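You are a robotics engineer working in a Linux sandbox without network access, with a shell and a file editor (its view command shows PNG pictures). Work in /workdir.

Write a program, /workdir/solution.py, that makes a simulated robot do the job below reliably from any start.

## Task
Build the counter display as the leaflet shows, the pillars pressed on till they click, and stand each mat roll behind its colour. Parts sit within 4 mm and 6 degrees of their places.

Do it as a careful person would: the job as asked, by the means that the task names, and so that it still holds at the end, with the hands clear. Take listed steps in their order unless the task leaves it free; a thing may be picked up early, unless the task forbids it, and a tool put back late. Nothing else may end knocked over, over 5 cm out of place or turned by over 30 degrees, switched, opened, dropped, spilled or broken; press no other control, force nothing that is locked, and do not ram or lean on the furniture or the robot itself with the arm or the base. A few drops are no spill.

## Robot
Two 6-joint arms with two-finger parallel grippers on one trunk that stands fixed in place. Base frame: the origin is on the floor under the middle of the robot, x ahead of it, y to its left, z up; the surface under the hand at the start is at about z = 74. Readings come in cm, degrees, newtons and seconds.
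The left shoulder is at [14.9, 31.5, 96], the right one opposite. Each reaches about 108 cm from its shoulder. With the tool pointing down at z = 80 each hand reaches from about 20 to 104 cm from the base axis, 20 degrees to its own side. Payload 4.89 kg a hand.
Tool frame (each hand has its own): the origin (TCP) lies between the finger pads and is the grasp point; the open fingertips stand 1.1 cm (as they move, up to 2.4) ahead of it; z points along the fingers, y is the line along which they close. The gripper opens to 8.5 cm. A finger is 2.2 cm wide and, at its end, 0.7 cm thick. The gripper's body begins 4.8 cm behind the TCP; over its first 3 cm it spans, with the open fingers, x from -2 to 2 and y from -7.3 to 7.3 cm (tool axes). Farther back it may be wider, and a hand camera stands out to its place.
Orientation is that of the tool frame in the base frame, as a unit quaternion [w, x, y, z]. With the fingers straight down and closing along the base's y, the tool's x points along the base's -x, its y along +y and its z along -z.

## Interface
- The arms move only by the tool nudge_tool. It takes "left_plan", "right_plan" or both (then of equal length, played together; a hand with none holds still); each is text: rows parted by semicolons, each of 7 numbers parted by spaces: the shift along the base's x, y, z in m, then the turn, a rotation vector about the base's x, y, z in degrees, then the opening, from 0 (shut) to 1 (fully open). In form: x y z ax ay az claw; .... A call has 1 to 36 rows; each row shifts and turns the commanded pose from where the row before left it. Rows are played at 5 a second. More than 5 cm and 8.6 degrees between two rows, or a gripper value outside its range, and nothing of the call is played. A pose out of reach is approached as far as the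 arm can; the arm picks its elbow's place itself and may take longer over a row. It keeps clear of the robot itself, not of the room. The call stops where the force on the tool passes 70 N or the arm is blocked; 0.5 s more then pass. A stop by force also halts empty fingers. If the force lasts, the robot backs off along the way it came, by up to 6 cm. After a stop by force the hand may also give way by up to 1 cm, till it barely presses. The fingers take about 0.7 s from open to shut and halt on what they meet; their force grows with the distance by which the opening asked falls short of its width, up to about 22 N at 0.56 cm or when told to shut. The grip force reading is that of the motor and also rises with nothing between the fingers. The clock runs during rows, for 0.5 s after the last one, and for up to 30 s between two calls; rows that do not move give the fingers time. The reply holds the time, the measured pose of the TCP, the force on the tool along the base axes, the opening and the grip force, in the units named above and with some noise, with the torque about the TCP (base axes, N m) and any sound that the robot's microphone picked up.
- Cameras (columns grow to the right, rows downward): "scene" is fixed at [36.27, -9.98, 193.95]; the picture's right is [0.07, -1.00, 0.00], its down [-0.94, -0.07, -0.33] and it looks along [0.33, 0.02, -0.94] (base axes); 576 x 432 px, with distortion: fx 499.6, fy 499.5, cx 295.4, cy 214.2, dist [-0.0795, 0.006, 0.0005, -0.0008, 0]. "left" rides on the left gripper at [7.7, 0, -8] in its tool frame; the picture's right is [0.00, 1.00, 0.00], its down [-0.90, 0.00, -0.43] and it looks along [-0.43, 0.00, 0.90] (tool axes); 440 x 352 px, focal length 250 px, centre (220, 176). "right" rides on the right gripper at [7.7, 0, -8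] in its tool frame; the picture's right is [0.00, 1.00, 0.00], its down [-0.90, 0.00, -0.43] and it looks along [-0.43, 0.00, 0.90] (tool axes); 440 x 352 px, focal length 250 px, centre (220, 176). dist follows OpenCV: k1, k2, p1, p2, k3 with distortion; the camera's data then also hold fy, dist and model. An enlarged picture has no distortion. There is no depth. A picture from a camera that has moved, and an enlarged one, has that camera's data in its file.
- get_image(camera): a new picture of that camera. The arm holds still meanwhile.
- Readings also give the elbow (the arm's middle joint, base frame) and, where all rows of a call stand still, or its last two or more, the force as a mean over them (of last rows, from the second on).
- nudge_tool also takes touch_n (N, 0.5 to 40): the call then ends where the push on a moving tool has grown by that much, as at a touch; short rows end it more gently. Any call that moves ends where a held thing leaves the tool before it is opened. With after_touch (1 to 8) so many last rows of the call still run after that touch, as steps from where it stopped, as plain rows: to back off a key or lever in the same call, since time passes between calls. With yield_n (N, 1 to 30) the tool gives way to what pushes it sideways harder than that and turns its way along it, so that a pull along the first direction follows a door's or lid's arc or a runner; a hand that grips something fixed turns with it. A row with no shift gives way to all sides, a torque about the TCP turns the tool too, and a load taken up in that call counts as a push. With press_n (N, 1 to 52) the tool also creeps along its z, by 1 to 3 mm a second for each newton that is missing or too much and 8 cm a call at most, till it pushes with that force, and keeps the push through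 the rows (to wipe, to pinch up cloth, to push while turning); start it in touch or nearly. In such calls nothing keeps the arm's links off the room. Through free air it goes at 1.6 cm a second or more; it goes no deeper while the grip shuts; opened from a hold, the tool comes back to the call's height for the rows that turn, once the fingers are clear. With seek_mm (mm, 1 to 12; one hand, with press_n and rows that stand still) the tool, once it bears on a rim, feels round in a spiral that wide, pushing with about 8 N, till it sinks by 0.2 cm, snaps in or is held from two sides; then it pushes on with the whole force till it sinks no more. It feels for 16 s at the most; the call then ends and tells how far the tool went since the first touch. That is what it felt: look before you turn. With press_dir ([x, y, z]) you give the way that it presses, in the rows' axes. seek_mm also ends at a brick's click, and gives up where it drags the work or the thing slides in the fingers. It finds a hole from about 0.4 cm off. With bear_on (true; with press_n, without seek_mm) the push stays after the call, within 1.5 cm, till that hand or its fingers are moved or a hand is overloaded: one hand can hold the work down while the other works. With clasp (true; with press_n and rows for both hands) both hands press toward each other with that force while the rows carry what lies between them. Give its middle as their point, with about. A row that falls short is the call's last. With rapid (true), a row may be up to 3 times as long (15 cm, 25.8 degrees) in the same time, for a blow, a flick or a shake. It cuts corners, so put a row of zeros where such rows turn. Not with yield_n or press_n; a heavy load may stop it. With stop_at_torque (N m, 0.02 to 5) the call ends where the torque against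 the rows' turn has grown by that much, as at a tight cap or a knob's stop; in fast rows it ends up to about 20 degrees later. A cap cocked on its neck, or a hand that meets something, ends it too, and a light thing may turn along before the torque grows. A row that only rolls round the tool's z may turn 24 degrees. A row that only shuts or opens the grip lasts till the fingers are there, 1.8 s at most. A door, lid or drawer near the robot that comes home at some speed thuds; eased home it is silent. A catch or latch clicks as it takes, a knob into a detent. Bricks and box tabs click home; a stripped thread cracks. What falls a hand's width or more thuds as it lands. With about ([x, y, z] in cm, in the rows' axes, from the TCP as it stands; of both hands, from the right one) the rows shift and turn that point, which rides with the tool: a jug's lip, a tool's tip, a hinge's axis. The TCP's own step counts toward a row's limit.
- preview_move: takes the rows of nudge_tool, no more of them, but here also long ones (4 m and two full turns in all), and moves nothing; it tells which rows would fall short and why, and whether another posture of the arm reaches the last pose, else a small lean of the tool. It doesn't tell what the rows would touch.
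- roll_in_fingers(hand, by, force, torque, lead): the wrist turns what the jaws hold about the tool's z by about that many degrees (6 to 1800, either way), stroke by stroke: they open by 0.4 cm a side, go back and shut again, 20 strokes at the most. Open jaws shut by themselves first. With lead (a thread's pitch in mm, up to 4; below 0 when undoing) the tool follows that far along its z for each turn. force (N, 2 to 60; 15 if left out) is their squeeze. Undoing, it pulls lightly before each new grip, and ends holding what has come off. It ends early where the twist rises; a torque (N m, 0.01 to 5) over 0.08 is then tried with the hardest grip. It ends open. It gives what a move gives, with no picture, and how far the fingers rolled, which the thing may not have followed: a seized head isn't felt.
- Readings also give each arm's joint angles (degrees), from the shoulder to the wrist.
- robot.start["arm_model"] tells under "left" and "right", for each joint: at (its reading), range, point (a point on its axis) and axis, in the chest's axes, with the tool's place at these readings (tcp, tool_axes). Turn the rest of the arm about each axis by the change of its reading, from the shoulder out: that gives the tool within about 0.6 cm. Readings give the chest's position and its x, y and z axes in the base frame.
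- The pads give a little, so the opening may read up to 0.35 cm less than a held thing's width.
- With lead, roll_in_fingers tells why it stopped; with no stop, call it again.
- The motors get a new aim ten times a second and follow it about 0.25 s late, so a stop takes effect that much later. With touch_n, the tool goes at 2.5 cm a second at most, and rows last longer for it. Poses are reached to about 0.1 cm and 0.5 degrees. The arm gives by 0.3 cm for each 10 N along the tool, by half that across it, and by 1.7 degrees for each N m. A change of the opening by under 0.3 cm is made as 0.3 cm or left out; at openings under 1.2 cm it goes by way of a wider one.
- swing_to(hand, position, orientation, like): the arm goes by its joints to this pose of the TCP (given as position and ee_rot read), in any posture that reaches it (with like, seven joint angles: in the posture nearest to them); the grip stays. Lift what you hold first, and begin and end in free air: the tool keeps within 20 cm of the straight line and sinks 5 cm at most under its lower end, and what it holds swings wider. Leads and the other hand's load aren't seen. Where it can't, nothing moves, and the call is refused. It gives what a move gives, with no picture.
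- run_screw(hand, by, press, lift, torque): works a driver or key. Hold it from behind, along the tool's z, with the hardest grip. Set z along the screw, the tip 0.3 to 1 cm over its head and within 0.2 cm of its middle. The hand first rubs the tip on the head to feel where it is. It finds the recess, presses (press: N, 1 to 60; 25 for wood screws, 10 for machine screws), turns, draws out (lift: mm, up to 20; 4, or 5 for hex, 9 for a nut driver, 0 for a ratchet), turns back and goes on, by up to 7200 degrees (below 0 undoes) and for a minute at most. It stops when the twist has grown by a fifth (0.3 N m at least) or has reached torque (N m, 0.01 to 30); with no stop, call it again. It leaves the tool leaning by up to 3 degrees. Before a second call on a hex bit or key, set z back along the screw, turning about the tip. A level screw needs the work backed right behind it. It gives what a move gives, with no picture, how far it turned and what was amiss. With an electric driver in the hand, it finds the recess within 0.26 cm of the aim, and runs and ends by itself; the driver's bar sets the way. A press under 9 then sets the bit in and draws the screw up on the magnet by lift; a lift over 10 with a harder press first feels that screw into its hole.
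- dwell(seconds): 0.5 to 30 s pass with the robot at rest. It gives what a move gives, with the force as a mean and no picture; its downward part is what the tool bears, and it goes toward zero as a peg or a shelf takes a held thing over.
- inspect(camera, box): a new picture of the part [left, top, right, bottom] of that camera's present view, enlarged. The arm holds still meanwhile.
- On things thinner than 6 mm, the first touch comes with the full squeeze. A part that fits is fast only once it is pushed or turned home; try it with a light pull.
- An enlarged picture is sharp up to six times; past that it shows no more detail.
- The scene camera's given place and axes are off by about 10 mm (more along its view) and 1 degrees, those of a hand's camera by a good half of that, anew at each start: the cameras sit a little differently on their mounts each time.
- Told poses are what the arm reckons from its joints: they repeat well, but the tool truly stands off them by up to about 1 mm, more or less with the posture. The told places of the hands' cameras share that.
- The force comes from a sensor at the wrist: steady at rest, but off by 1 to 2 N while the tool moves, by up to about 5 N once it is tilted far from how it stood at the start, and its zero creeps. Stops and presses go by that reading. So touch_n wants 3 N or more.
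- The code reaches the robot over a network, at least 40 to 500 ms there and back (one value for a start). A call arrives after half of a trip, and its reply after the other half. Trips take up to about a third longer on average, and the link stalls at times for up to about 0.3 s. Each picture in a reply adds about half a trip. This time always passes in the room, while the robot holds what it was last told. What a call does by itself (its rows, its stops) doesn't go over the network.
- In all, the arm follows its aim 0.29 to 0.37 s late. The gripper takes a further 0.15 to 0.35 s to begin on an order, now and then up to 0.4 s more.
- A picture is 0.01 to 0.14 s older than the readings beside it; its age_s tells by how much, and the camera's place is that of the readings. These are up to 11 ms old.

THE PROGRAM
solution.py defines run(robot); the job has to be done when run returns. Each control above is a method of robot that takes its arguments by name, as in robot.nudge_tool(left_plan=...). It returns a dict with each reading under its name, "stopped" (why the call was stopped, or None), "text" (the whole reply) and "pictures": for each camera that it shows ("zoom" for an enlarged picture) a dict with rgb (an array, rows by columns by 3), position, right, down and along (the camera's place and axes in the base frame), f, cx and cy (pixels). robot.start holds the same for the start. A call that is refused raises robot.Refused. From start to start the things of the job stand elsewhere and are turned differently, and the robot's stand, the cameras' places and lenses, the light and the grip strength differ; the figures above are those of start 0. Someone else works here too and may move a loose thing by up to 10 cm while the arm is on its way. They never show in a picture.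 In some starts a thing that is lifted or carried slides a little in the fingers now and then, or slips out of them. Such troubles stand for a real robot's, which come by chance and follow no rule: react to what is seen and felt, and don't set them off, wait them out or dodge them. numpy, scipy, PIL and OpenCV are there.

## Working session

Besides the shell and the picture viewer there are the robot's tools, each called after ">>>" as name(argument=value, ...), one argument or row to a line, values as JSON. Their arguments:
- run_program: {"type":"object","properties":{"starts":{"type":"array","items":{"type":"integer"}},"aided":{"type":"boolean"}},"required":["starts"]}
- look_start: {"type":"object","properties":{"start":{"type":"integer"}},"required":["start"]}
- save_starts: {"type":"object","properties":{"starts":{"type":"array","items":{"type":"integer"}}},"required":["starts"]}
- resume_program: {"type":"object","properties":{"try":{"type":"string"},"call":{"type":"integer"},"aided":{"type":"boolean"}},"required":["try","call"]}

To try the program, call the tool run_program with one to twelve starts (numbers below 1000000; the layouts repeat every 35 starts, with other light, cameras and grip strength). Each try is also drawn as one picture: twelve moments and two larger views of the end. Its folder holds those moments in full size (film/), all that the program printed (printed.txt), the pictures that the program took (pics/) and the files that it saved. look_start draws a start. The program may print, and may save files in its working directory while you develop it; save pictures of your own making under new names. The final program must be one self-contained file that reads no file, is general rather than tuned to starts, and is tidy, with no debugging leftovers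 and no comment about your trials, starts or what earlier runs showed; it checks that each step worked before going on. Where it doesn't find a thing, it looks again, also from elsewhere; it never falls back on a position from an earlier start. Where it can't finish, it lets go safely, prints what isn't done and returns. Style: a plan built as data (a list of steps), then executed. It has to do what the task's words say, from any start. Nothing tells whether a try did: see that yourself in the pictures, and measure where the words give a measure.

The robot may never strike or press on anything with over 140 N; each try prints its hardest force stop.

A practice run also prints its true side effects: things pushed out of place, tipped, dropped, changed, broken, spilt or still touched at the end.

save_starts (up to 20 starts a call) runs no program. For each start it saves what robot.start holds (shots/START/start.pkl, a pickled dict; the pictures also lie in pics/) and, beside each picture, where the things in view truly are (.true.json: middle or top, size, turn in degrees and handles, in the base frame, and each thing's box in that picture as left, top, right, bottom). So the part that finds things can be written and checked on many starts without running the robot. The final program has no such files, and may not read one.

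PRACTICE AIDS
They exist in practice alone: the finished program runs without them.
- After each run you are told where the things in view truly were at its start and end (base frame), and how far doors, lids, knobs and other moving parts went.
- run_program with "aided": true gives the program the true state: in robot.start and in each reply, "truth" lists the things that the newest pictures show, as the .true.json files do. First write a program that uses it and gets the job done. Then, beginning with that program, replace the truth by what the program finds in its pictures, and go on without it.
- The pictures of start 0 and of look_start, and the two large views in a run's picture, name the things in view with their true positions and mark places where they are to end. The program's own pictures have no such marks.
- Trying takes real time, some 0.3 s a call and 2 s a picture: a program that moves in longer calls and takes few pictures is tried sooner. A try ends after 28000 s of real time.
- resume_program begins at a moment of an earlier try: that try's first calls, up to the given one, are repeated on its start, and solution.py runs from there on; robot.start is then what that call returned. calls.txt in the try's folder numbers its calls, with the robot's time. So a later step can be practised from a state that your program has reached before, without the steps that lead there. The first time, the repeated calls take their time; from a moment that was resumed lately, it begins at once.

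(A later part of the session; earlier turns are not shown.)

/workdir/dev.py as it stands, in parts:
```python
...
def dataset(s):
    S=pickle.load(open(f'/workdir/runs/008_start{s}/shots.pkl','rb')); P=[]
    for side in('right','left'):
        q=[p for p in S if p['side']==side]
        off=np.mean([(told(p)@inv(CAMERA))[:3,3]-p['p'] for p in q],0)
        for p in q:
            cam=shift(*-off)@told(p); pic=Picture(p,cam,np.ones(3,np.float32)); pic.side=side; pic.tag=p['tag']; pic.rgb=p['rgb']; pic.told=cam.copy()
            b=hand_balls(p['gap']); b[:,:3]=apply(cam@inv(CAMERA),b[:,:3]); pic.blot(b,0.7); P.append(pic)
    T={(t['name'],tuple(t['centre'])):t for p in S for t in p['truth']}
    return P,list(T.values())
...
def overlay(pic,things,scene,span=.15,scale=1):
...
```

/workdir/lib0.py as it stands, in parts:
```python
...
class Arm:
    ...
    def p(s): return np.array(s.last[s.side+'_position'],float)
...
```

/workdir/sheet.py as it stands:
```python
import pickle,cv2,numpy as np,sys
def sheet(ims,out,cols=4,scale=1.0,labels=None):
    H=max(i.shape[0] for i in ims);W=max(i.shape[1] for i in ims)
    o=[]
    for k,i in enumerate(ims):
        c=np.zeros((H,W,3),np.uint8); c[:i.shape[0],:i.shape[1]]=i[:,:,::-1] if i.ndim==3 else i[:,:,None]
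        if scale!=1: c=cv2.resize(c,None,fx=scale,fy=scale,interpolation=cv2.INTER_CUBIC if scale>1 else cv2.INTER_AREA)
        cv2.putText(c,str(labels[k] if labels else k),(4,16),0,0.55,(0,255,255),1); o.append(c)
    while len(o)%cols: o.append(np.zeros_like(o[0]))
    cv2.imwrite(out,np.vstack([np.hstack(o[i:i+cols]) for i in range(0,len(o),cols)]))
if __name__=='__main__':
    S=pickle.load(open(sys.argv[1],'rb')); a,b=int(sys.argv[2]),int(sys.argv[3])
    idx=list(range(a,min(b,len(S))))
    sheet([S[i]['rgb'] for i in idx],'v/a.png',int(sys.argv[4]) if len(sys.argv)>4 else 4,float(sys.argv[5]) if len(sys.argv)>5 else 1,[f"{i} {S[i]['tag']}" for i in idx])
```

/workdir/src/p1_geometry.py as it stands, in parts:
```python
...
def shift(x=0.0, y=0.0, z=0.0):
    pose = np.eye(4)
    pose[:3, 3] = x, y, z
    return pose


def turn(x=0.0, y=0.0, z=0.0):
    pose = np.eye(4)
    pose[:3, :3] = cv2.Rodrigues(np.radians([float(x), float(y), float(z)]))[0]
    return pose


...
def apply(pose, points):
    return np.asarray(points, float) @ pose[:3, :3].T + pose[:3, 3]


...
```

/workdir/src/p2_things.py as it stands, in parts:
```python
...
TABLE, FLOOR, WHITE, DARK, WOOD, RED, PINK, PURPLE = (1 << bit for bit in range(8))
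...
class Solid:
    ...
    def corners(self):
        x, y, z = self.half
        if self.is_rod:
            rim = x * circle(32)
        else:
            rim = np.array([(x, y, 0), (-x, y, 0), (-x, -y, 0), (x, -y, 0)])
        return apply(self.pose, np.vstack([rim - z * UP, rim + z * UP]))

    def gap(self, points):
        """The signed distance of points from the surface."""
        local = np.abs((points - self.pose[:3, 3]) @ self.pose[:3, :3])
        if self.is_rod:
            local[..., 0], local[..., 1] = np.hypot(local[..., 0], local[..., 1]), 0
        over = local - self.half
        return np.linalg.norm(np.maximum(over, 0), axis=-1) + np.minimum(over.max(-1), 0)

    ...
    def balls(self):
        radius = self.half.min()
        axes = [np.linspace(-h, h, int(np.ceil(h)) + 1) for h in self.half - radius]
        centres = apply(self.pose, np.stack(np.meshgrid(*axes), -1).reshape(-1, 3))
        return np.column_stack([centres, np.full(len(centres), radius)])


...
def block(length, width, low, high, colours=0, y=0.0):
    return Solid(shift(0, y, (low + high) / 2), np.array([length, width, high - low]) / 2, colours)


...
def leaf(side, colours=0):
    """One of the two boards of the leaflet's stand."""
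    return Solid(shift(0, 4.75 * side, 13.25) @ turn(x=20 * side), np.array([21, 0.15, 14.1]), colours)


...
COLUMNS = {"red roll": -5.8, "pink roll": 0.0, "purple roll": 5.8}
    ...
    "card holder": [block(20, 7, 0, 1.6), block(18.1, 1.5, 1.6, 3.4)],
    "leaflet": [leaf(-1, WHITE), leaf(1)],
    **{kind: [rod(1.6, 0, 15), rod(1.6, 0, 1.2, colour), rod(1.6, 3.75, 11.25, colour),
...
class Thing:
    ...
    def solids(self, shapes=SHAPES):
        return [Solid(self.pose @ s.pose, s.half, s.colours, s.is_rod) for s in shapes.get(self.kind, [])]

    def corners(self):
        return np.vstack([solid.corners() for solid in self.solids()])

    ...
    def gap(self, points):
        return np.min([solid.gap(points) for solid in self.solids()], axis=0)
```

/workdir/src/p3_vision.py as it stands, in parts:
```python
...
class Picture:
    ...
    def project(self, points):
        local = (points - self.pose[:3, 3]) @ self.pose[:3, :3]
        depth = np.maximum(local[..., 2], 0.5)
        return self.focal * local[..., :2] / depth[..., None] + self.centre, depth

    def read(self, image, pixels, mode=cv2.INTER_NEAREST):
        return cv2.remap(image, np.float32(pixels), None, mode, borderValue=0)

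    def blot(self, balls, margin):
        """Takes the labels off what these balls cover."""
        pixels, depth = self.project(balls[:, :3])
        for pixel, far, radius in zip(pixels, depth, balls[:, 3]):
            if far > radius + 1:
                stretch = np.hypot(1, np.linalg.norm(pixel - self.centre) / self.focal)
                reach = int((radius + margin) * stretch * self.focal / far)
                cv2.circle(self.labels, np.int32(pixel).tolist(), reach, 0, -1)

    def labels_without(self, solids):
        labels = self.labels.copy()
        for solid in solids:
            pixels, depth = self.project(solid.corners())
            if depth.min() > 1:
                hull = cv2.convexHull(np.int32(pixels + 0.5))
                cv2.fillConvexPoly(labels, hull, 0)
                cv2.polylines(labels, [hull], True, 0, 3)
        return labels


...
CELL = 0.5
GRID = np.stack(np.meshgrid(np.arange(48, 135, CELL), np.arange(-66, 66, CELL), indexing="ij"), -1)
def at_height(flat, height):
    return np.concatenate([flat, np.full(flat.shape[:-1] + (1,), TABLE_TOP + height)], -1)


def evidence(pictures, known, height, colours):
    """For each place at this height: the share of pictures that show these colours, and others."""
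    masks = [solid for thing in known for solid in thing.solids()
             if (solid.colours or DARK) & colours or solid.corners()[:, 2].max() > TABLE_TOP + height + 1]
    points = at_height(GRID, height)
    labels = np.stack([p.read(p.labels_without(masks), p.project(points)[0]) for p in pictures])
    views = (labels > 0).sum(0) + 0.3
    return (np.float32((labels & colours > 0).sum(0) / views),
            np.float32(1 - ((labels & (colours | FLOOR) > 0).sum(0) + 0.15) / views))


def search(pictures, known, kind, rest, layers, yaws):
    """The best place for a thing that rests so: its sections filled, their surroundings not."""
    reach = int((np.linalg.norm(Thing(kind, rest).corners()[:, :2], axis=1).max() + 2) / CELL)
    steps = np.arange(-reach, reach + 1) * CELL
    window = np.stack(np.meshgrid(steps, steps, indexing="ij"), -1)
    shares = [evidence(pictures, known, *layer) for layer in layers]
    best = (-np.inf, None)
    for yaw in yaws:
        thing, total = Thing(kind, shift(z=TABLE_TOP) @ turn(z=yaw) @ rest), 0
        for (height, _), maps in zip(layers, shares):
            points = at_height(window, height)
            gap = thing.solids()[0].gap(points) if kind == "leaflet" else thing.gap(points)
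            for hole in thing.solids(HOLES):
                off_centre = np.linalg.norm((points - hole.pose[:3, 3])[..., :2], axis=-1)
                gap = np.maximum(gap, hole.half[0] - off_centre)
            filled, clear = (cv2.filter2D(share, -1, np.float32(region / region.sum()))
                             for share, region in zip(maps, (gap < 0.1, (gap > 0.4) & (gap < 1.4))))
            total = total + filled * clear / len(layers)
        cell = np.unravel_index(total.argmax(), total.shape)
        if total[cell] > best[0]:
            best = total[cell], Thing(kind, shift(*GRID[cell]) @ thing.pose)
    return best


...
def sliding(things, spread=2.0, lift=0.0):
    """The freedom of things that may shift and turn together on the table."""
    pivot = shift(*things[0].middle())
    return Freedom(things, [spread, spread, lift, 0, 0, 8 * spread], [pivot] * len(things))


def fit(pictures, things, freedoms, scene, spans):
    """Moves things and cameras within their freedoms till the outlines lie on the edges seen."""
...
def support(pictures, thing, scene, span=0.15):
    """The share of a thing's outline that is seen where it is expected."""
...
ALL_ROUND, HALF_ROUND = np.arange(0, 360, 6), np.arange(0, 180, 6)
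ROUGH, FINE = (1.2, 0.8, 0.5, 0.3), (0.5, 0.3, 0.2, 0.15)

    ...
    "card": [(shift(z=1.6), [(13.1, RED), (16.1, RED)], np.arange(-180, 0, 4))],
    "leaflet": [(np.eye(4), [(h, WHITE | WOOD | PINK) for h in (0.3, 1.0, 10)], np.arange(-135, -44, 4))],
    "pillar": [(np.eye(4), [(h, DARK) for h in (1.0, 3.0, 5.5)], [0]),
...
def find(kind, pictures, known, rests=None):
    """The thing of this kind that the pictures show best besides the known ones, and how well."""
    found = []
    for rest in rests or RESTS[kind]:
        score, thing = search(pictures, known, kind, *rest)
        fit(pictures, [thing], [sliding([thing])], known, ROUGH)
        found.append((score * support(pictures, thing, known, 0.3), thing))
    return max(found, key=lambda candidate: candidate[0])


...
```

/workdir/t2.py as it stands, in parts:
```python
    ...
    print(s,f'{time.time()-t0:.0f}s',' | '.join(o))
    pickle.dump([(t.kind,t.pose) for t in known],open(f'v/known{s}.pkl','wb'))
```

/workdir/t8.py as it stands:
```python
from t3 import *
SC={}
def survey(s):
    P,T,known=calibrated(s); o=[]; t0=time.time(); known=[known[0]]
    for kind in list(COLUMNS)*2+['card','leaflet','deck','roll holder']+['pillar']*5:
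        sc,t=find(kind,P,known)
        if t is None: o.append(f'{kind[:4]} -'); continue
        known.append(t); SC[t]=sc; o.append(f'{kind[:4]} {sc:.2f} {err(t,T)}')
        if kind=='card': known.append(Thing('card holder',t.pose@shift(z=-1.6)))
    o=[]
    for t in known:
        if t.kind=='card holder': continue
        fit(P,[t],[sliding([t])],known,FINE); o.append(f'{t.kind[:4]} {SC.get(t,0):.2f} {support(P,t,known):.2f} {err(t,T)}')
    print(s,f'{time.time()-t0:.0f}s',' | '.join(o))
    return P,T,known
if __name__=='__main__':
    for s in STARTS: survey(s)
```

```bash
cd /workdir && python3 - <<'E'
s=open('src/p3_vision.py').read()
s=s.replace('''gap = thing.solids()[0].gap(points) if kind == "leaflet" else thing.gap(points)''','gap = thing.gap(points)')
s=s.replace('''            filled, clear = (cv2.filter2D(share, -1, np.float32(region / region.sum()))
                             for share, region in zip(maps, (gap < 0.1, (gap > 0.4) & (gap < 1.4))))
''','''            filled, clear = (
                cv2.filter2D(share, -1, np.float32(region / region.sum()), borderType=cv2.BORDER_CONSTANT)
                for share, region in zip(maps, (gap < 0.1, (gap > 0.4) & (gap < 1.4))))
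''')
s=s.replace("[(h, WHITE | WOOD | PINK) for h in (0.3, 1.0, 10)]","[(0.3, WHITE | WOOD | PINK | RED)]")
s=s.replace("ROUGH, FINE = (1.2, 0.8, 0.5, 0.3)","ROUGH, FINE = (1.2, 0.8, 0.5, 0.3)")
s=s.replace('''        fit(pictures, [thing], [sliding([thing])], known, ROUGH)
''','''        vague = (5, 4, 3, 2) if kind == "leaflet" else ()
        fit(pictures, [thing], [sliding([thing], 4.0)], known, vague + ROUGH)
''')
open('src/p3_vision.py','w').write(s)
s=open('src/p2_things.py').read()
s=s.replace('''"leaflet": [leaf(-1, WHITE), leaf(1)],''','''"leaflet": [leaf(-1, WHITE), leaf(1), block(41, 9, 0, 0.4, 0, -4.6)],''')
open('src/p2_things.py','w').write(s)
s=open('t8.py').read()
s=s.replace("list(COLUMNS)*2+['card','leaflet','deck','roll holder']","['deck','roll holder']+list(COLUMNS)*2+['card','leaflet']").replace("for s in STARTS","for s in (map(int,sys.argv[1:]) if sys.argv[1:] else STARTS)")
s=s.replace("o.append(f'{t.kind[:4]} {SC.get(t,0):.2f} {support(P,t,known):.2f} {err(t,T)}')","o.append(f'{t.kind[:2]} {SC.get(t,0)*100:.0f} {support(P,t,known)*100:.0f} {err(t,T)}')").replace("' | '","'|'")
s=s.replace("    return P,T,known","    pickle.dump([(t.kind,t.pose) for t in known],open(f'v/known{s}.pkl','wb'))\n    return P,T,known")
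open('t8.py','w').write(s)
E
python3 t8.py
```

```text
1 15s ba 0 90 0.1|de 82 99 0.0|ro 3 7 58.2/10|re 20 53 0.1|pi 39 57 0.1|pu 29 56 0.1|re 29 42 0.1|pi 36 51 0.1|pu 23 41 0.0|ca 27 59 0.4|le 19 68 15.4|pi 70 92 0.0|pi 48 83 0.0|pi 47 77 0.1|pi 47 78 0.0|pi 12 26 51.7/-108
2 15s ba 0 99 0.1|de 83 99 0.1|ro 4 5 66.4/13|re 25 49 0.1|pi 26 47 0.2|pu 22 61 0.2|re 23 36 0.1|pi 20 42 0.1|pu 32 51 0.1|ca 19 55 0.2|le 15 48 15.3|pi 66 81 0.1|pi 53 85 0.1|pi 48 86 0.1|pi 50 81 0.1|pi 9 35 29.9
3 15s ba 0 99 0.0|de 82 99 0.1|ro 3 6 67.9/72|re 22 59 0.1|pi 37 60 0.0|pu 35 54 0.1|re 19 44 0.1|pi 26 46 0.1|pu 22 42 0.1|ca 24 70 0.1|le 16 57 15.5|pi 57 83 0.0|pi 49 80 0.1|pi 52 82 0.1|pi 50 85 0.1|pi 16 55 23.8
5 15s ba 0 98 0.1|de 82 99 0.2|ro 7 7 58.1/78|re 27 45 0.1|pi 34 47 0.1|pu 23 39 0.1|re 25 42 0.1|pi 35 55 0.1|pu 21 38 0.1|ca 24 57 0.2/2|le 20 70 15.2|pi 76 95 0.0|pi 56 88 0.1|pi 56 86 0.1|pi 46 61 0.1/-179|pi 29 50 45.4/170
6 15s ba 0 98 0.0|de 73 99 0.1|ro 5 15 60.1/-81|re 30 50 0.1|pi 31 52 0.1|pu 30 54 0.1|re 24 47 0.1|pi 17 40 0.1|pu 20 37 0.1|ca 23 80 0.2|le 16 52 15.4|pi 63 86 0.0|pi 58 84 0.0|pi 52 86 0.0|pi 51 87 0.1|pi 16 52 26.2
9 15s ba 0 91 0.1|de 83 98 0.1|ro 10 29 5.1|re 46 72 0.0|pi 58 86 0.1|pu 30 60 0.1|re 31 54 0.2|pi 33 69 0.1|pu 30 58 0.2|ca 5 15 5.9|le 28 85 0.4|pi 49 81 0.1|pi 52 83 0.1|pi 45 78 0.1|pi 44 59 0.2/180|pi 15 29 53.9/153
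10 14s ba 0 98 0.1|de 82 99 0.1|ro 6 13 56.5/52|re 21 44 0.2|pi 38 56 0.2|pu 26 46 0.2|re 31 50 0.2|pi 38 53 0.1|pu 24 42 0.1|ca 30 72 0.4|le 2 8 16.7/47|pi 69 88 0.1|pi 56 79 0.1|pi 48 81 0.2|pi 43 71 0.1|pi 15 47 44.5/-134
11 15s ba 0 90 0.1|de 81 98 0.0|ro 8 12 55.7/-87|re 19 56 0.3|pi 34 59 0.3|pu 34 57 0.3|re 34 45 0.2|pi 37 50 0.1|pu 33 45 0.3|ca 24 64 0.6|le 18 59 15.5/2|pi 66 85 0.0|pi 56 83 0.0|pi 56 84 0.0|pi 51 85 0.1|pi 11 37 76.8/180
14 12s ba 0 99 0.1|de 82 99 0.1|ro 5 8 65.5/82|re 26 54 0.0|pi 40 58 0.1|pu 31 53 0.1|re 26 45 0.2|pi 42 62 0.1|pu 35 50 0.1|ca 30 71 0.1/-2|le 21 72 15.2|pi 71 94 0.0|pi 53 89 0.1|pi 50 82 0.0|pi 43 60 0.2/-180|pi 10 36 74.8/15
17 11s ba 0 94 0.1|de 64 87 0.1|ro 5 5 59.6/54|re 27 53 0.2|pi 32 49 0.1|pu 22 41 0.1|re 21 30 0.3|pi 33 49 0.1|pu 31 50 0.1|ca 14 58 0.4|le 19 67 15.3|pi 73 90 0.1|pi 66 81 0.0|pi 65 90 0.0|pi 47 79 0.1|pi 9 29 26.6WRONG
18 11s ba 0 93 0.1|de 64 92 0.0|ro 6 0 63.8/-62|re 22 50 0.1|pi 33 54 0.0|pu 27 36 0.2|re 16 33 0.2|pi 29 45 0.1|pu 16 31 0.1|ca 24 73 0.5|le 24 91 ?|pi 59 84 0.0|pi 53 83 0.0|pi 45 72 0.0|pi 49 81 0.1|pi 6 13 29.0WRONG
22 11s ba 0 98 0.0|de 84 99 0.1|ro 3 7 66.0/-8|re 17 44 0.1|pi 43 61 0.0|pu 26 36 0.2|re 27 42 0.1|pi 36 59 0.1|pu 15 38 0.1|ca 16 66 0.0|le 2 7 20.2/35|pi 72 88 0.0|pi 58 90 0.1|pi 51 86 0.1|pi 50 86 0.0|pi 25 50 42.9WRONG
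```

```bash
cd /workdir && sed -i "s/\['deck','roll holder'\]+list(COLUMNS)\*2+\['card','leaflet'\]/['deck']+list(COLUMNS)*2+['roll holder','card','leaflet']/" t8.py && cat > t9.py <<'E'
from t8 import *
ims=[]
P,T,K=survey(2); ims+=[overlay(P[i],K,K) for i in (0,1,2,7,8,9)]
P,T,K=survey(9); ims+=[overlay(P[i],K,K) for i in (7,8,9)]
sheet(ims,'v/a.png',3,1.2)
E
python3 t9.py
```

```text
2 11s ba 0 99 0.1|de 83 99 0.1|re 25 49 0.1|pi 26 47 0.2|pu 22 61 0.2|re 23 36 0.1|pi 20 42 0.1|pu 32 51 0.1|ro 4 5 66.4/13|ca 19 55 0.2|le 15 48 15.3|pi 66 81 0.1|pi 53 85 0.1|pi 48 86 0.1|pi 50 81 0.1|pi 9 35 29.9
9 12s ba 0 91 0.1|de 83 98 0.1|re 25 68 0.1|pi 32 88 0.1|pu 17 68 0.1|re 14 33 0.8|pi 24 66 0.1|pu 21 55 0.2|ro 11 36 3.0|ca 5 15 5.9|le 28 85 0.4|pi 49 81 0.1|pi 52 83 0.1|pi 45 78 0.1|pi 44 59 0.2/180|pi 15 29 53.9/153
```

View /workdir/v/a.png

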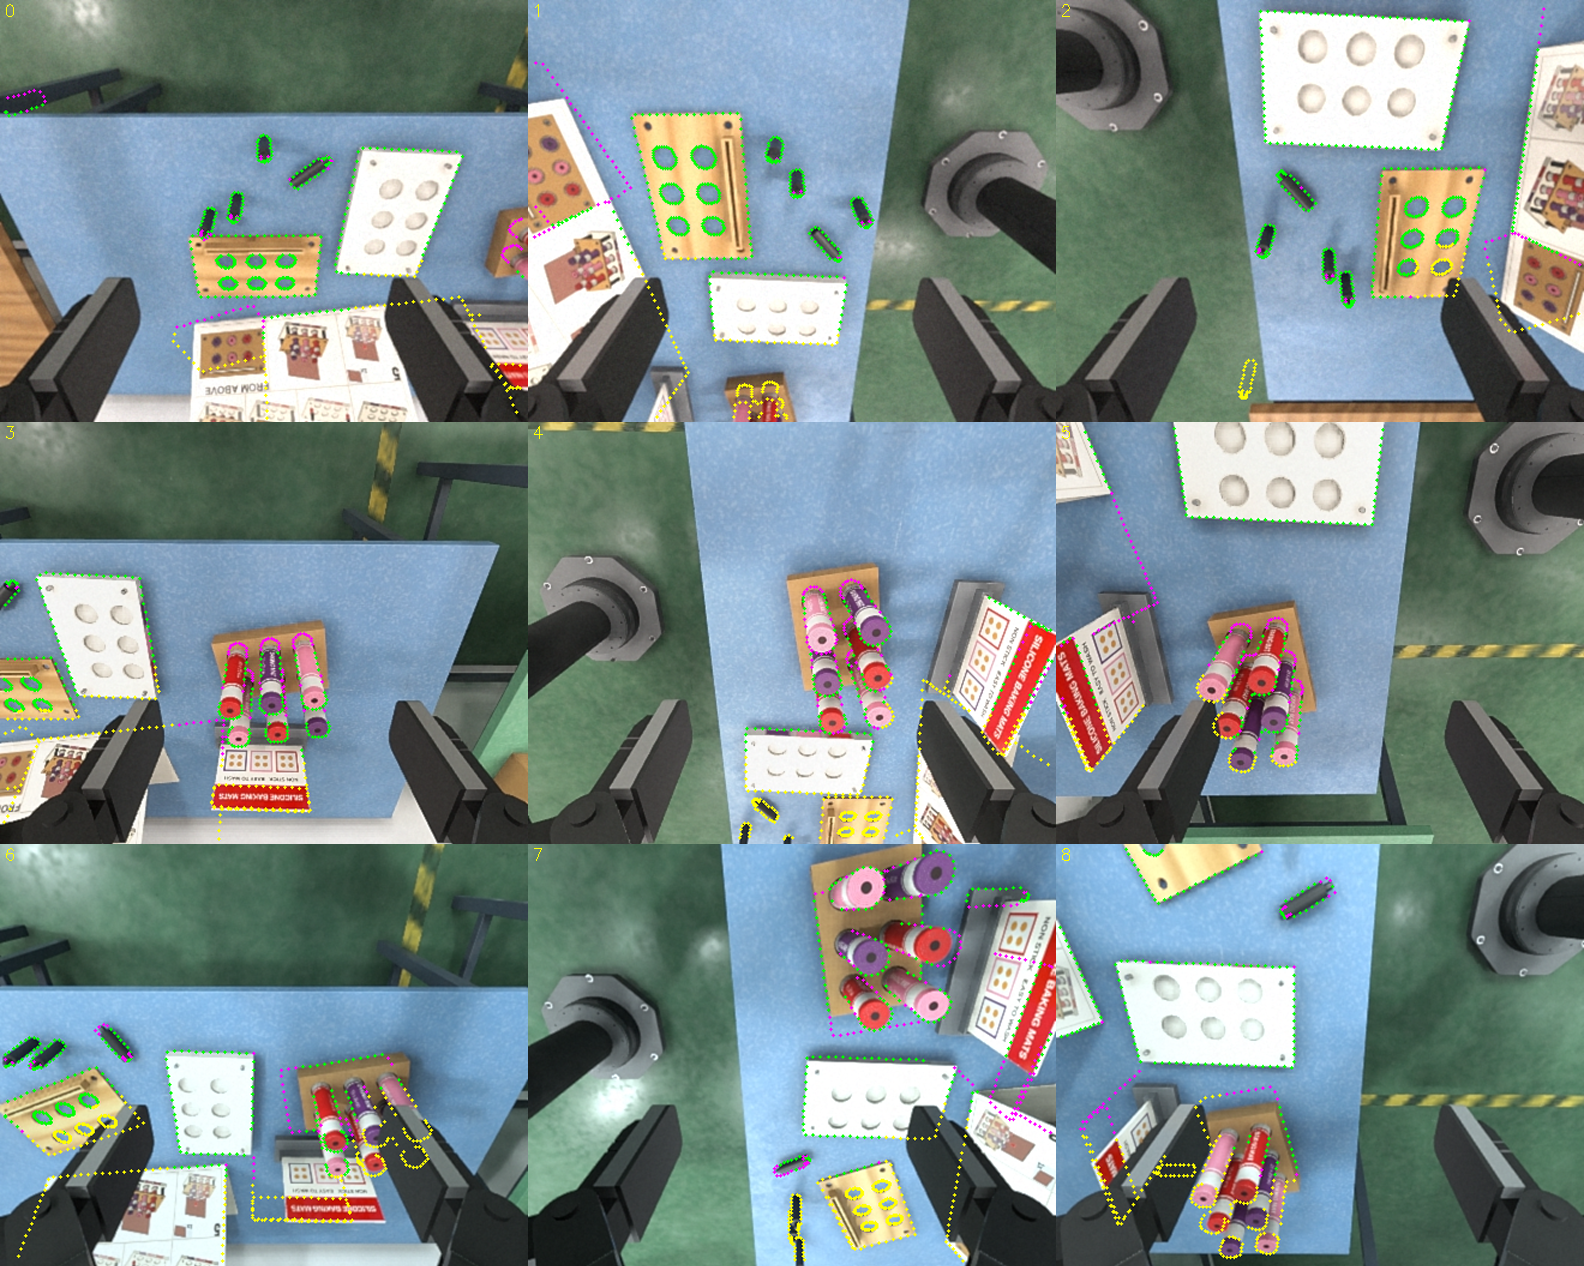

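```bash
cd /workdir && python3 - <<'E'
s=open('src/p3_vision.py').read()
a=s.index("    def blot"); b=s.index("    def labels_without")
s=s[:a]+'''    def blot(self, balls, margin):
        """Takes the labels off what these balls cover."""
        centres = apply(inv(self.pose), balls[:, :3])
        ahead = (centres[:, 2] > 0) & (np.linalg.norm(centres, axis=1) > balls[:, 3] + 3)
        centres, radii = centres[ahead], balls[ahead, 3] + margin
        columns, rows = np.meshgrid(*(np.arange(1.5, length, 4) for length in self.size))
        rays = np.dstack([columns - self.centre[0], rows - self.centre[1], 0 * rows + self.focal])
        along = rays / np.linalg.norm(rays, axis=2, keepdims=True) @ centres.T
        covered = np.uint8(((centres ** 2).sum(1) - along ** 2 < radii ** 2).any(2))
        self.labels[cv2.resize(covered, self.size.tolist(), interpolation=cv2.INTER_NEAREST) > 0] = 0

'''+s[b:]
a=s.index("def evidence"); b=s.index("def search")
s=s[:a]+'''def evidence(pictures, known, height, colours):
    """For each place at this height, how many pictures show: anything, these colours, others."""
    masks = [solid for thing in known for solid in thing.solids()
             if (solid.colours or DARK) & colours or solid.corners()[:, 2].max() > TABLE_TOP + height + 1]
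    points = at_height(GRID, height)
    labels = np.stack([p.read(p.labels_without(masks), p.project(points)[0]) for p in pictures])
    shown = (labels > 0, labels & colours > 0, (labels > 0) & (labels & (colours | FLOOR) == 0))
    return [np.float32(count.sum(0)) for count in shown]


def mean_over(region, counts):
    return cv2.filter2D(counts, -1, np.float32(region / region.sum()), borderType=cv2.BORDER_CONSTANT)


'''+s[b:]
a=s.index("    shares = [evidence"); b=s.index("        cell = np.unravel")
s=s[:a]+'''    counts = [evidence(pictures, known, *layer) for layer in layers]
    best = (-np.inf, None)
    for yaw in yaws:
        thing, total = Thing(kind, shift(z=TABLE_TOP) @ turn(z=yaw) @ rest), 0
        for (height, _), (seen, alike, other) in zip(layers, counts):
            points = at_height(window, height)
            gap = thing.gap(points)
            for hole in thing.solids(HOLES):
                off_centre = np.linalg.norm((points - hole.pose[:3, 3])[..., :2], axis=-1)
                gap = np.maximum(gap, hole.half[0] - off_centre)
            inside, around = gap < 0.1, (gap > 0.4) & (gap < 1.4)
            filled = mean_over(inside, alike) / (mean_over(inside, seen) + 0.4)
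            clear = (mean_over(around, other) + 0.1) / (mean_over(around, seen) + 0.2)
            total = total + filled * clear / len(layers)
'''+s[b:]
a=s.index("        vague = (5"); b=s.index("    return max(found")
s=s[:a]+'''        pivot = shift(*thing.corners().mean(0))
        turned = Thing(kind, pivot @ turn(z=180) @ inv(pivot) @ thing.pose)
        for guess in [thing, turned] if kind == "pillar" else [thing]:
            vague = (4, 3, 2) if kind == "leaflet" else ()
            fit(pictures, [guess], [sliding([guess], 4.0)], known, vague + ROUGH)
            found.append((score * support(pictures, guess, known, 0.2), guess))
'''+s[b:]
open('src/p3_vision.py','w').write(s)
s=open('dev.py').read().replace('pic.blot(b,0.7)','pic.blot(b,0.5)'); open('dev.py','w').write(s)
E
python3 t8.py
```

```text
1 15s ba 0 90 0.1|de 83 98 0.0|re 33 75 0.1|pi 32 86 0.1|pu 26 73 0.1|re 26 78 0.1|pi 37 87 0.1|pu 25 67 0.1|ro 55 95 0.0|ca 28 72 0.2|le 31 85 0.3|pi 66 89 0.0|pi 48 86 0.1|pi 47 81 0.0|pi 46 81 0.1|pi 10 23 47.9WRONG
2 15s ba 0 99 0.1|de 84 99 0.1|re 18 73 0.0|pi 27 75 0.1|pu 25 78 0.1|re 24 77 0.2|pi 23 72 0.1|pu 27 75 0.2|ro 51 96 0.1|ca 22 65 0.1|le 32 81 0.4|pi 67 83 0.1|pi 52 85 0.1|pi 46 86 0.1|pi 52 87 0.1|pi 17 52 89.3/-148
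3 15s ba 0 99 0.0|de 83 99 0.1|re 19 78 0.1|pi 36 77 0.0|pu 36 82 0.1|re 16 60 0.1|pi 24 68 0.1|pu 20 51 0.2|ro 53 95 0.1|ca 26 63 0.0|le 29 82 0.3|pi 53 82 0.1|pi 54 88 0.1|pi 49 80 0.1|pi 49 86 0.1|pi 21 45 80.9WRONG
5 15s ba 0 98 0.1|de 82 98 0.2|re 19 70 0.1|pi 37 86 0.1|pu 13 59 0.1|re 24 75 0.1|pi 41 84 0.0|pu 17 63 0.1|ro 26 94 0.0|ca 22 63 0.2/2|le 26 74 0.3|pi 73 93 0.0|pi 56 90 0.1|pi 54 85 0.2|pi 49 85 0.1|pi 21 48 51.3/-73
6 16s ba 0 98 0.0|de 78 98 0.1|re 16 62 0.1|pi 32 70 0.2|pu 31 73 0.1|re 19 60 0.1|pi 19 63 0.1|pu 13 38 0.2|ro 60 95 0.1|ca 29 68 0.2|le 6 16 19.3/51|pi 60 86 0.0|pi 56 84 0.0|pi 49 84 0.0|pi 51 88 0.1|pi 21 36 92.4WRONG
9 16s ba 0 91 0.1|de 83 98 0.1|re 29 71 0.1|pi 34 85 0.1|pu 22 65 0.1|re 23 71 0.1|pi 29 82 0.1|pu 28 76 0.1|ro 54 93 0.1|ca 21 54 0.6|le 8 19 12.6/33|pi 58 79 0.1|pi 45 84 0.1|pi 49 85 0.1|pi 48 82 0.1|pi 25 48 62.1WRONG
10 16s ba 0 98 0.1|de 83 99 0.1|re 16 56 0.1|pi 35 77 0.1|pu 14 53 0.1|re 30 76 0.3|pi 35 86 0.1|pu 23 56 0.2|ro 52 92 0.2|ca 29 63 0.3/2|le 18 51 5.1|pi 67 88 0.1|pi 60 82 0.1|pi 45 81 0.2|pi 40 75 0.0|pi 10 31 87.0/-4
11 15s ba 0 89 0.1|de 83 98 0.0|re 14 60 0.1|pi 30 72 0.3|pu 29 67 0.3|re 27 69 0.1|pi 37 80 0.1|pu 29 62 0.3|ro 46 76 0.2|ca 26 60 0.7/5|le 27 77 0.1|pi 64 82 0.0|pi 53 82 0.0|pi 46 68 0.2/-174|pi 50 84 0.1|pi 16 39 88.4/161
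14 16s ba 0 98 0.1|de 86 99 0.1|re 21 65 0.1|pi 39 88 0.1|pu 26 69 0.1|re 25 76 0.2|pi 37 82 0.1|pu 32 75 0.1|ro 52 95 0.1|ca 29 68 0.1/-2|le 28 81 0.4|pi 71 93 0.0|pi 52 86 0.1|pi 48 85 0.0|pi 43 63 0.2/-180|pi 2 11 39.8WRONG
17 16s ba 0 94 0.1|de 69 90 0.1|re 24 68 0.2|pi 29 80 0.1|pu 20 65 0.1|re 18 62 0.2|pi 32 85 0.1|pu 25 74 0.1|ro 51 94 0.1|ca 18 59 0.6|le 4 11 19.3/47|pi 68 86 0.1|pi 65 82 0.0|pi 63 85 0.0|pi 47 82 0.1|pi 21 39 87.1/84
18 16s ba 0 88 0.1|de 70 93 0.1|re 20 71 0.2|pi 30 78 0.0|pu 25 68 0.1|re 14 59 0.2|pi 28 70 0.1|pu 17 54 0.0|ro 48 94 0.1|ca 27 70 0.6|le 34 84 ?|pi 57 87 0.0|pi 50 83 0.0|pi 44 74 0.0|pi 47 80 0.1|pi 17 52 77.7
22 16s ba 0 98 0.0|de 83 98 0.1|re 13 63 0.1|pi 38 84 0.1|pu 13 48 0.2|re 25 78 0.1|pi 33 83 0.1|pu 12 46 0.1|ro 59 95 0.0|ca 19 61 0.5|le 6 18 14.9/37|pi 70 87 0.0|pi 53 84 0.1|pi 49 84 0.1|pi 50 87 0.0|pi 27 57 87.4/-132
```

```bash
cd /workdir && python3 - <<'E'
s=open('src/p2_things.py').read()
s=s.replace("block(41, 9, 0, 0.4, 0, -4.6)","block(41, 18.5, 0, 0.4)")
open('src/p2_things.py','w').write(s)
s=open('src/p3_vision.py').read()
s=s.replace("np.arange(-135, -44, 4)","np.arange(-126, -53, 4)")
s=s.replace('''    best = (-np.inf, None)
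    for yaw in yaws:''','''    on_table = table_share(pictures, known, 12 + 2 * reach * CELL) > 0.3
    best = (-np.inf, None)
    for yaw in yaws:''').replace("total + filled * clear / len(layers)","total + on_table * filled * clear / len(layers)")
s=s.replace('''def search(''','''def table_share(pictures, known, width):
    """For each place, how much of a square this wide around it shows the bare table."""
    seen, table, _ = evidence(pictures, known, 0.0, TABLE)
    return mean_over(np.ones((int(width / CELL) | 1,) * 2), table / np.maximum(seen, 1))


def search(''')
open('src/p3_vision.py','w').write(s)
E
python3 t8.py | sed 's/|re.*|ro/|ro/'
```

```text
1 18s ba 0 90 0.1|de 83 98 0.0|ro 51 93 0.0|ca 33 75 0.2|le 27 60 1.1|pi 66 89 0.0|pi 48 86 0.1|pi 47 81 0.0|pi 46 81 0.1|pi 6 15 47.3WRONG
2 18s ba 0 99 0.1|de 84 99 0.1|ro 49 93 0.1|ca 23 66 0.5|le 48 81 0.4|pi 67 83 0.1|pi 52 85 0.1|pi 46 86 0.1|pi 52 87 0.1|pi 23 69 90.4/-127
3 19s ba 0 99 0.0|de 83 99 0.1|ro 53 95 0.1|ca 26 63 0.0|le 44 82 0.3|pi 53 82 0.1|pi 54 88 0.1|pi 49 80 0.1|pi 49 86 0.1|pi 21 45 80.9WRONG
5 19s ba 0 98 0.1|de 82 98 0.2|ro 25 92 0.0|ca 29 66 0.3/3|le 37 74 0.3|pi 73 93 0.0|pi 56 90 0.1|pi 54 85 0.2|pi 49 85 0.1|pi 21 48 51.3/-73
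6 19s ba 0 98 0.0|de 78 98 0.1|ro 60 95 0.1|ca 29 68 0.2|le 44 83 0.2|pi 60 86 0.0|pi 56 84 0.0|pi 49 84 0.0|pi 51 88 0.1|pi 21 36 92.4WRONG
9 18s ba 0 91 0.1|de 83 98 0.1|ro 51 91 0.1|ca 25 60 0.5/-2|le 44 77 0.4|pi 58 79 0.1|pi 45 84 0.1|pi 49 85 0.1|pi 48 82 0.1|pi 18 44 62.2WRONG
10 18s ba 0 98 0.1|de 83 99 0.1|ro 52 91 0.2|ca 27 66 0.5/3|le 27 51 5.1|pi 67 88 0.1|pi 60 82 0.1|pi 45 81 0.2|pi 40 75 0.0|pi 10 31 87.0/-4
11 18s ba 0 89 0.1|de 83 98 0.0|ro 43 73 0.2|ca 26 59 0.7/5|le 40 77 0.1|pi 64 82 0.0|pi 53 82 0.0|pi 46 68 0.2/-174|pi 50 84 0.1|pi 18 42 89.5/141
14 18s ba 0 98 0.1|de 86 99 0.1|ro 52 95 0.1|ca 30 68 0.1/-2|le 44 82 0.4|pi 71 93 0.0|pi 52 86 0.1|pi 48 85 0.0|pi 43 63 0.2/-180|pi 16 40 76.8/-38
17 18s ba 0 94 0.1|de 69 90 0.1|ro 49 91 0.1|ca 18 59 0.5/3|le 39 78 0.3|pi 68 86 0.1|pi 65 82 0.0|pi 63 85 0.0|pi 47 82 0.1|pi 19 52 40.8WRONG
18 19s ba 0 88 0.1|de 70 93 0.1|ro 48 95 0.1|ca 27 70 0.6|le 54 84 ?|pi 57 87 0.0|pi 50 83 0.0|pi 44 74 0.0|pi 47 80 0.1|pi 17 52 77.7
22 19s ba 0 98 0.0|de 83 98 0.1|ro 55 93 0.0|ca 19 61 0.5|le 40 77 0.3|pi 70 87 0.0|pi 53 84 0.1|pi 49 84 0.1|pi 50 87 0.0|pi 27 57 87.4/-132
```

```bash
cd /workdir && cat e4.py; cut -c1-330 runs/007_start8/printed.txt | head -40
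```

```text
def brief(A,tag):
    r=A.last; s=A.side
    extra={k:v for k,v in r.items() if not k.startswith(('left','right','chest')) and k not in('text','truth','pictures','clock') and v is not None}
    print(tag,r['clock'],A.p,r[s+'_wrist_force'],r[s+'_torque'],r[s+'_finger_gap'],r[s+'_grasp_force'],extra)
def tr(robot,name): return [(t['centre'],t['yaw'],t['tilt'],t['foot_top_z']) for t in robot.get_image(camera='scene')['truth'] if name in t['name']]
def run(robot):
    R=Arm(robot,'right'); L=Arm(robot,'left')
    b=T(robot,'display base')[0]; d=T(robot,'hole deck')[0]; P=T(robot,'pillar')
    L.joint([50,45,110],DOWN)
    studs=[loc(b,x,y,2) for x,y in((-10.4,5.7),(-10.4,-5.7),(10.4,-5.7),(10.4,5.7))]
    st=[p for p in P if p['tilt']==0]
    for k,(p,s) in enumerate(zip(st,studs)):
        G=tool_dir(10,[0,25,0,0][k])
        off=-0.6*G[:,2]+[0,0,4.5]
        g=np.array([*p['centre'][:2],74])+off
        R.open=0.45
        R.joint(g+[0,0,8],G); R.go(g,G,step=2); R.go(R.p,op=0,n=1); brief(R,'grip'); shot(robot,R,'grip')
        R.go(g+[0,0,8],G); R.joint(s+off+[0,0,6],G); R.go(s+off+[0,0,2],G,step=1.5); brief(R,'hover'); shot(robot,R,'hover');shot(robot,R,'hover',s+[0,0,2],8)
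        if k%2==0:
            for i in range(16):
                R.play([[0,0,-0.002,0,0,0,0]]+[[0]*7]*2); brief(R,'dn')
                if R.last['right_wrist_force'][2]>35 or 'sound' in str(R.last['text']) and 0: break
        else:
            R.go(s+off+[0,0,-.3],G,step=.3,touch_n=4); brief(R,'touch')
            R.play([[0]*7]*10,press_n=25,press_dir=[0,0,-1],seek_mm=4); brief(R,'seek'); print(R.last['text'])
        shot(robot,R,'in')
        R.go(R.p,op=0.45,n=1); brief(R,'open'); R.go(R.p+[0,0,8]); print(tr(robot,'pillar'),tr(robot,'base'))
    R.joint([65,-35,100],DOWN)
    G=rz(d['yaw']+180)@DOWN
    if abs(ik('right',loc(d,0,5.7,3.1),G)[6])>170: G=rz(180)@G
    g=loc(d,0,5.7,3.15); R.joint(g+[0,0,6],G); R.go(g,G,step=2); R.go(R.p,op=0,n=1); brief(R,'grip'); shot(robot,R,'deck')
    R.go(g+[0,0,6],G,step=1.5); R.play([[0]*7]*5); brief(R,'lift'); shot(robot,R,'deck'); print(tr(robot,'deck')); shot(robot,R,'sc',R.p,35,'scene')
    R.go(g+[0,0,0.1],G,step=1.5); R.go(R.p,op=0.45,n=1); R.go(R.p+[0,0,8])
left err [ 0.01 -0.05  0.05] [0. 0. 0.] dq [ 0.1 -0.   0.  -0.1 -0.   0.   0.1]
right err [-0.03  0.05 -0.04] [-0.02  0.23 -0.02] dq [ 0.   0.1  0.  -0.1 -0.2  0.   0. ]
grip 7.0 [ 77.84 -17.52  79.12] [0.3, 0.2, 0.7] [-0.01, 0.03, 0.04] 1.99 26.9 {}
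right err [ 0.05  0.03 -0.03] [-0.07 -0.47 -0.13] dq [ 0.1 -0.   0.   0.2  0.5  0.2  0.1]
hover 11.3 [64.18 -0.32 83.16] [0.3, 0.0, 0.0] [0.0, 0.03, 0.02] 1.99 26.7 {}
dn 12.8 [64.17 -0.33 82.91] [0.2, 0.0, 0.5] [0.02, 0.0, 0.02] 1.99 27.1 {}
dn 14.1 [64.17 -0.35 82.7 ] [0.3, -0.4, 0.2] [0.06, 0.03, 0.02] 1.99 26.9 {}
dn 15.4 [64.18 -0.34 82.52] [0.1, 0.1, 0.2] [-0.02, 0.0, 0.02] 1.99 26.8 {}
dn 16.7 [64.18 -0.33 82.28] [-0.1, 0.2, -0.2] [-0.03, -0.02, 0.04] 1.99 26.3 {}
dn 18.0 [64.17 -0.31 82.09] [0.0, -0.1, 0.2] [0.07, -0.03, 0.04] 1.99 26.5 {}
dn 19.2 [64.2  -0.29 82.02] [1.2, 1.4, 2.7] [0.09, -0.07, 0.01] 1.99 26.3 {}
dn 20.5 [64.21 -0.39 81.67] [0.0, 0.4, -0.4] [0.05, 0.0, 0.01] 1.99 27.1 {}
dn 21.8 [64.23 -0.38 81.5 ] [0.3, 0.0, -0.3] [0.03, 0.02, 0.01] 1.99 26.4 {}
dn 23.1 [64.22 -0.39 81.29] [0.3, -0.2, -0.2] [0.04, 0.03, 0.02] 1.99 26.7 {}
dn 24.4 [64.24 -0.38 81.25] [-0.3, -0.4, 3.3] [0.02, 0.02, 0.02] 1.99 26.7 {}
dn 25.7 [64.22 -0.38 81.24] [0.6, -0.5, 6.0] [0.03, -0.01, 0.01] 1.99 26.9 {}
dn 27.0 [64.23 -0.36 81.24] [0.1, -1.0, 10.0] [0.0, 0.07, 0.02] 1.99 26.7 {}
dn 28.3 [64.24 -0.33 81.22] [-0.9, -1.5, 14.2] [0.01, 0.05, 0.02] 1.99 27.4 {}
dn 29.6 [64.21 -0.34 81.13] [-2.7, -2.5, 16.7] [-0.01, 0.08, 0.01] 1.99 26.6 {'heard': 'snap'}
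dn 30.9 [64.22 -0.33 81.13] [-5.7, -3.8, 20.9] [0.0, 0.09, 0.0] 1.99 26.7 {}
dn 32.2 [64.22 -0.33 81.13] [-6.8, -4.4, 25.2] [-0.02, 0.15, 0.0] 1.99 26.9 {}
open 34.0 [64.3  -0.32 81.12] [0.1, -0.2, -0.2] [0.02, 0.0, 0.02] 3.88 0.0 {}
[([64.2, -0.4, 79.6], -110.0, 0, [76.0, 83.1]), ([62.2, -24.7, 77.5], -94.0, 0, [74.0, 81.1]), ([61.6, -35.5, 77.5], -106.0, 0, [74.0, 81.1]), ([61.2, -31.1, 77.5], -100.0, 0, [74.0, 81.1])] [([74.4, -6.4, 75.5], -2.0, 0, [74.0, 77.0])]
right err [-0.02  0.   -0.03] [ 0.28  0.1  -0.18] dq [-0.1  0.   0.   0.  -0.1 -0.3  0.1]
grip 40.5 [ 62.02 -24.71  79.03] [-0.4, -0.6, 0.7] [0.11, -0.05, 0.04] 1.99 26.8 {}
right err [0.06 0.04 0.03] [-0.19  0.06 -0.17] dq [ 0.1  0.   0.  -0.2 -0.3  0.3  0.1]
hover 44.9 [ 63.59 -11.78  83.04] [-0.2, -0.8, 0.7] [0.12, 0.01, 0.06] 1.99 27.0 {}
STOP stopped in row 8 (right hand): the force on the tool changed by as much as was asked; the commanded pose now lies on the row's line, as far along as the tool got
touch 47.4 [ 63.55 -11.8   81.15] [-0.4, -0.4, 1.5] [0.09, 0.0, 0.05] 1.99 26.8 {'stopped': "stopped in row 8 (right hand): the force on the tool changed by as much as was asked; the commanded pose now lies on the row's line, as far along as the tool got", 'stopped in row 8 (right hand)': "the force on the tool changed by as muc
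seek 64.7 [ 63.28 -11.56  81.03] [-2.0, 2.7, 9.2] [0.2, 0.02, 0.04] 1.99 26.3 {'the right tool went since the first touch': [-0.27, 0.23, -0.09]}
clock: 64.7
left_position: [50.01, 44.98, 110.06]
left_ee_rot: [0.0, 0.0, 1.0, 0.0]
left_wrist_force: [-0.3, 0.8, 0.0]
left_mean force: [-0.15, 0.67, 0.12]
left_torque: [-0.12, -0.06, 0.01]
left_finger_gap: 8.5
left_grasp_force: 0.2
left_joint angles: [-21.6, -9.5, 0.0, 104.9, 95.4, 90.0, -21.6]
left_elbow: [-0.31, 38.82, 137.9]
```

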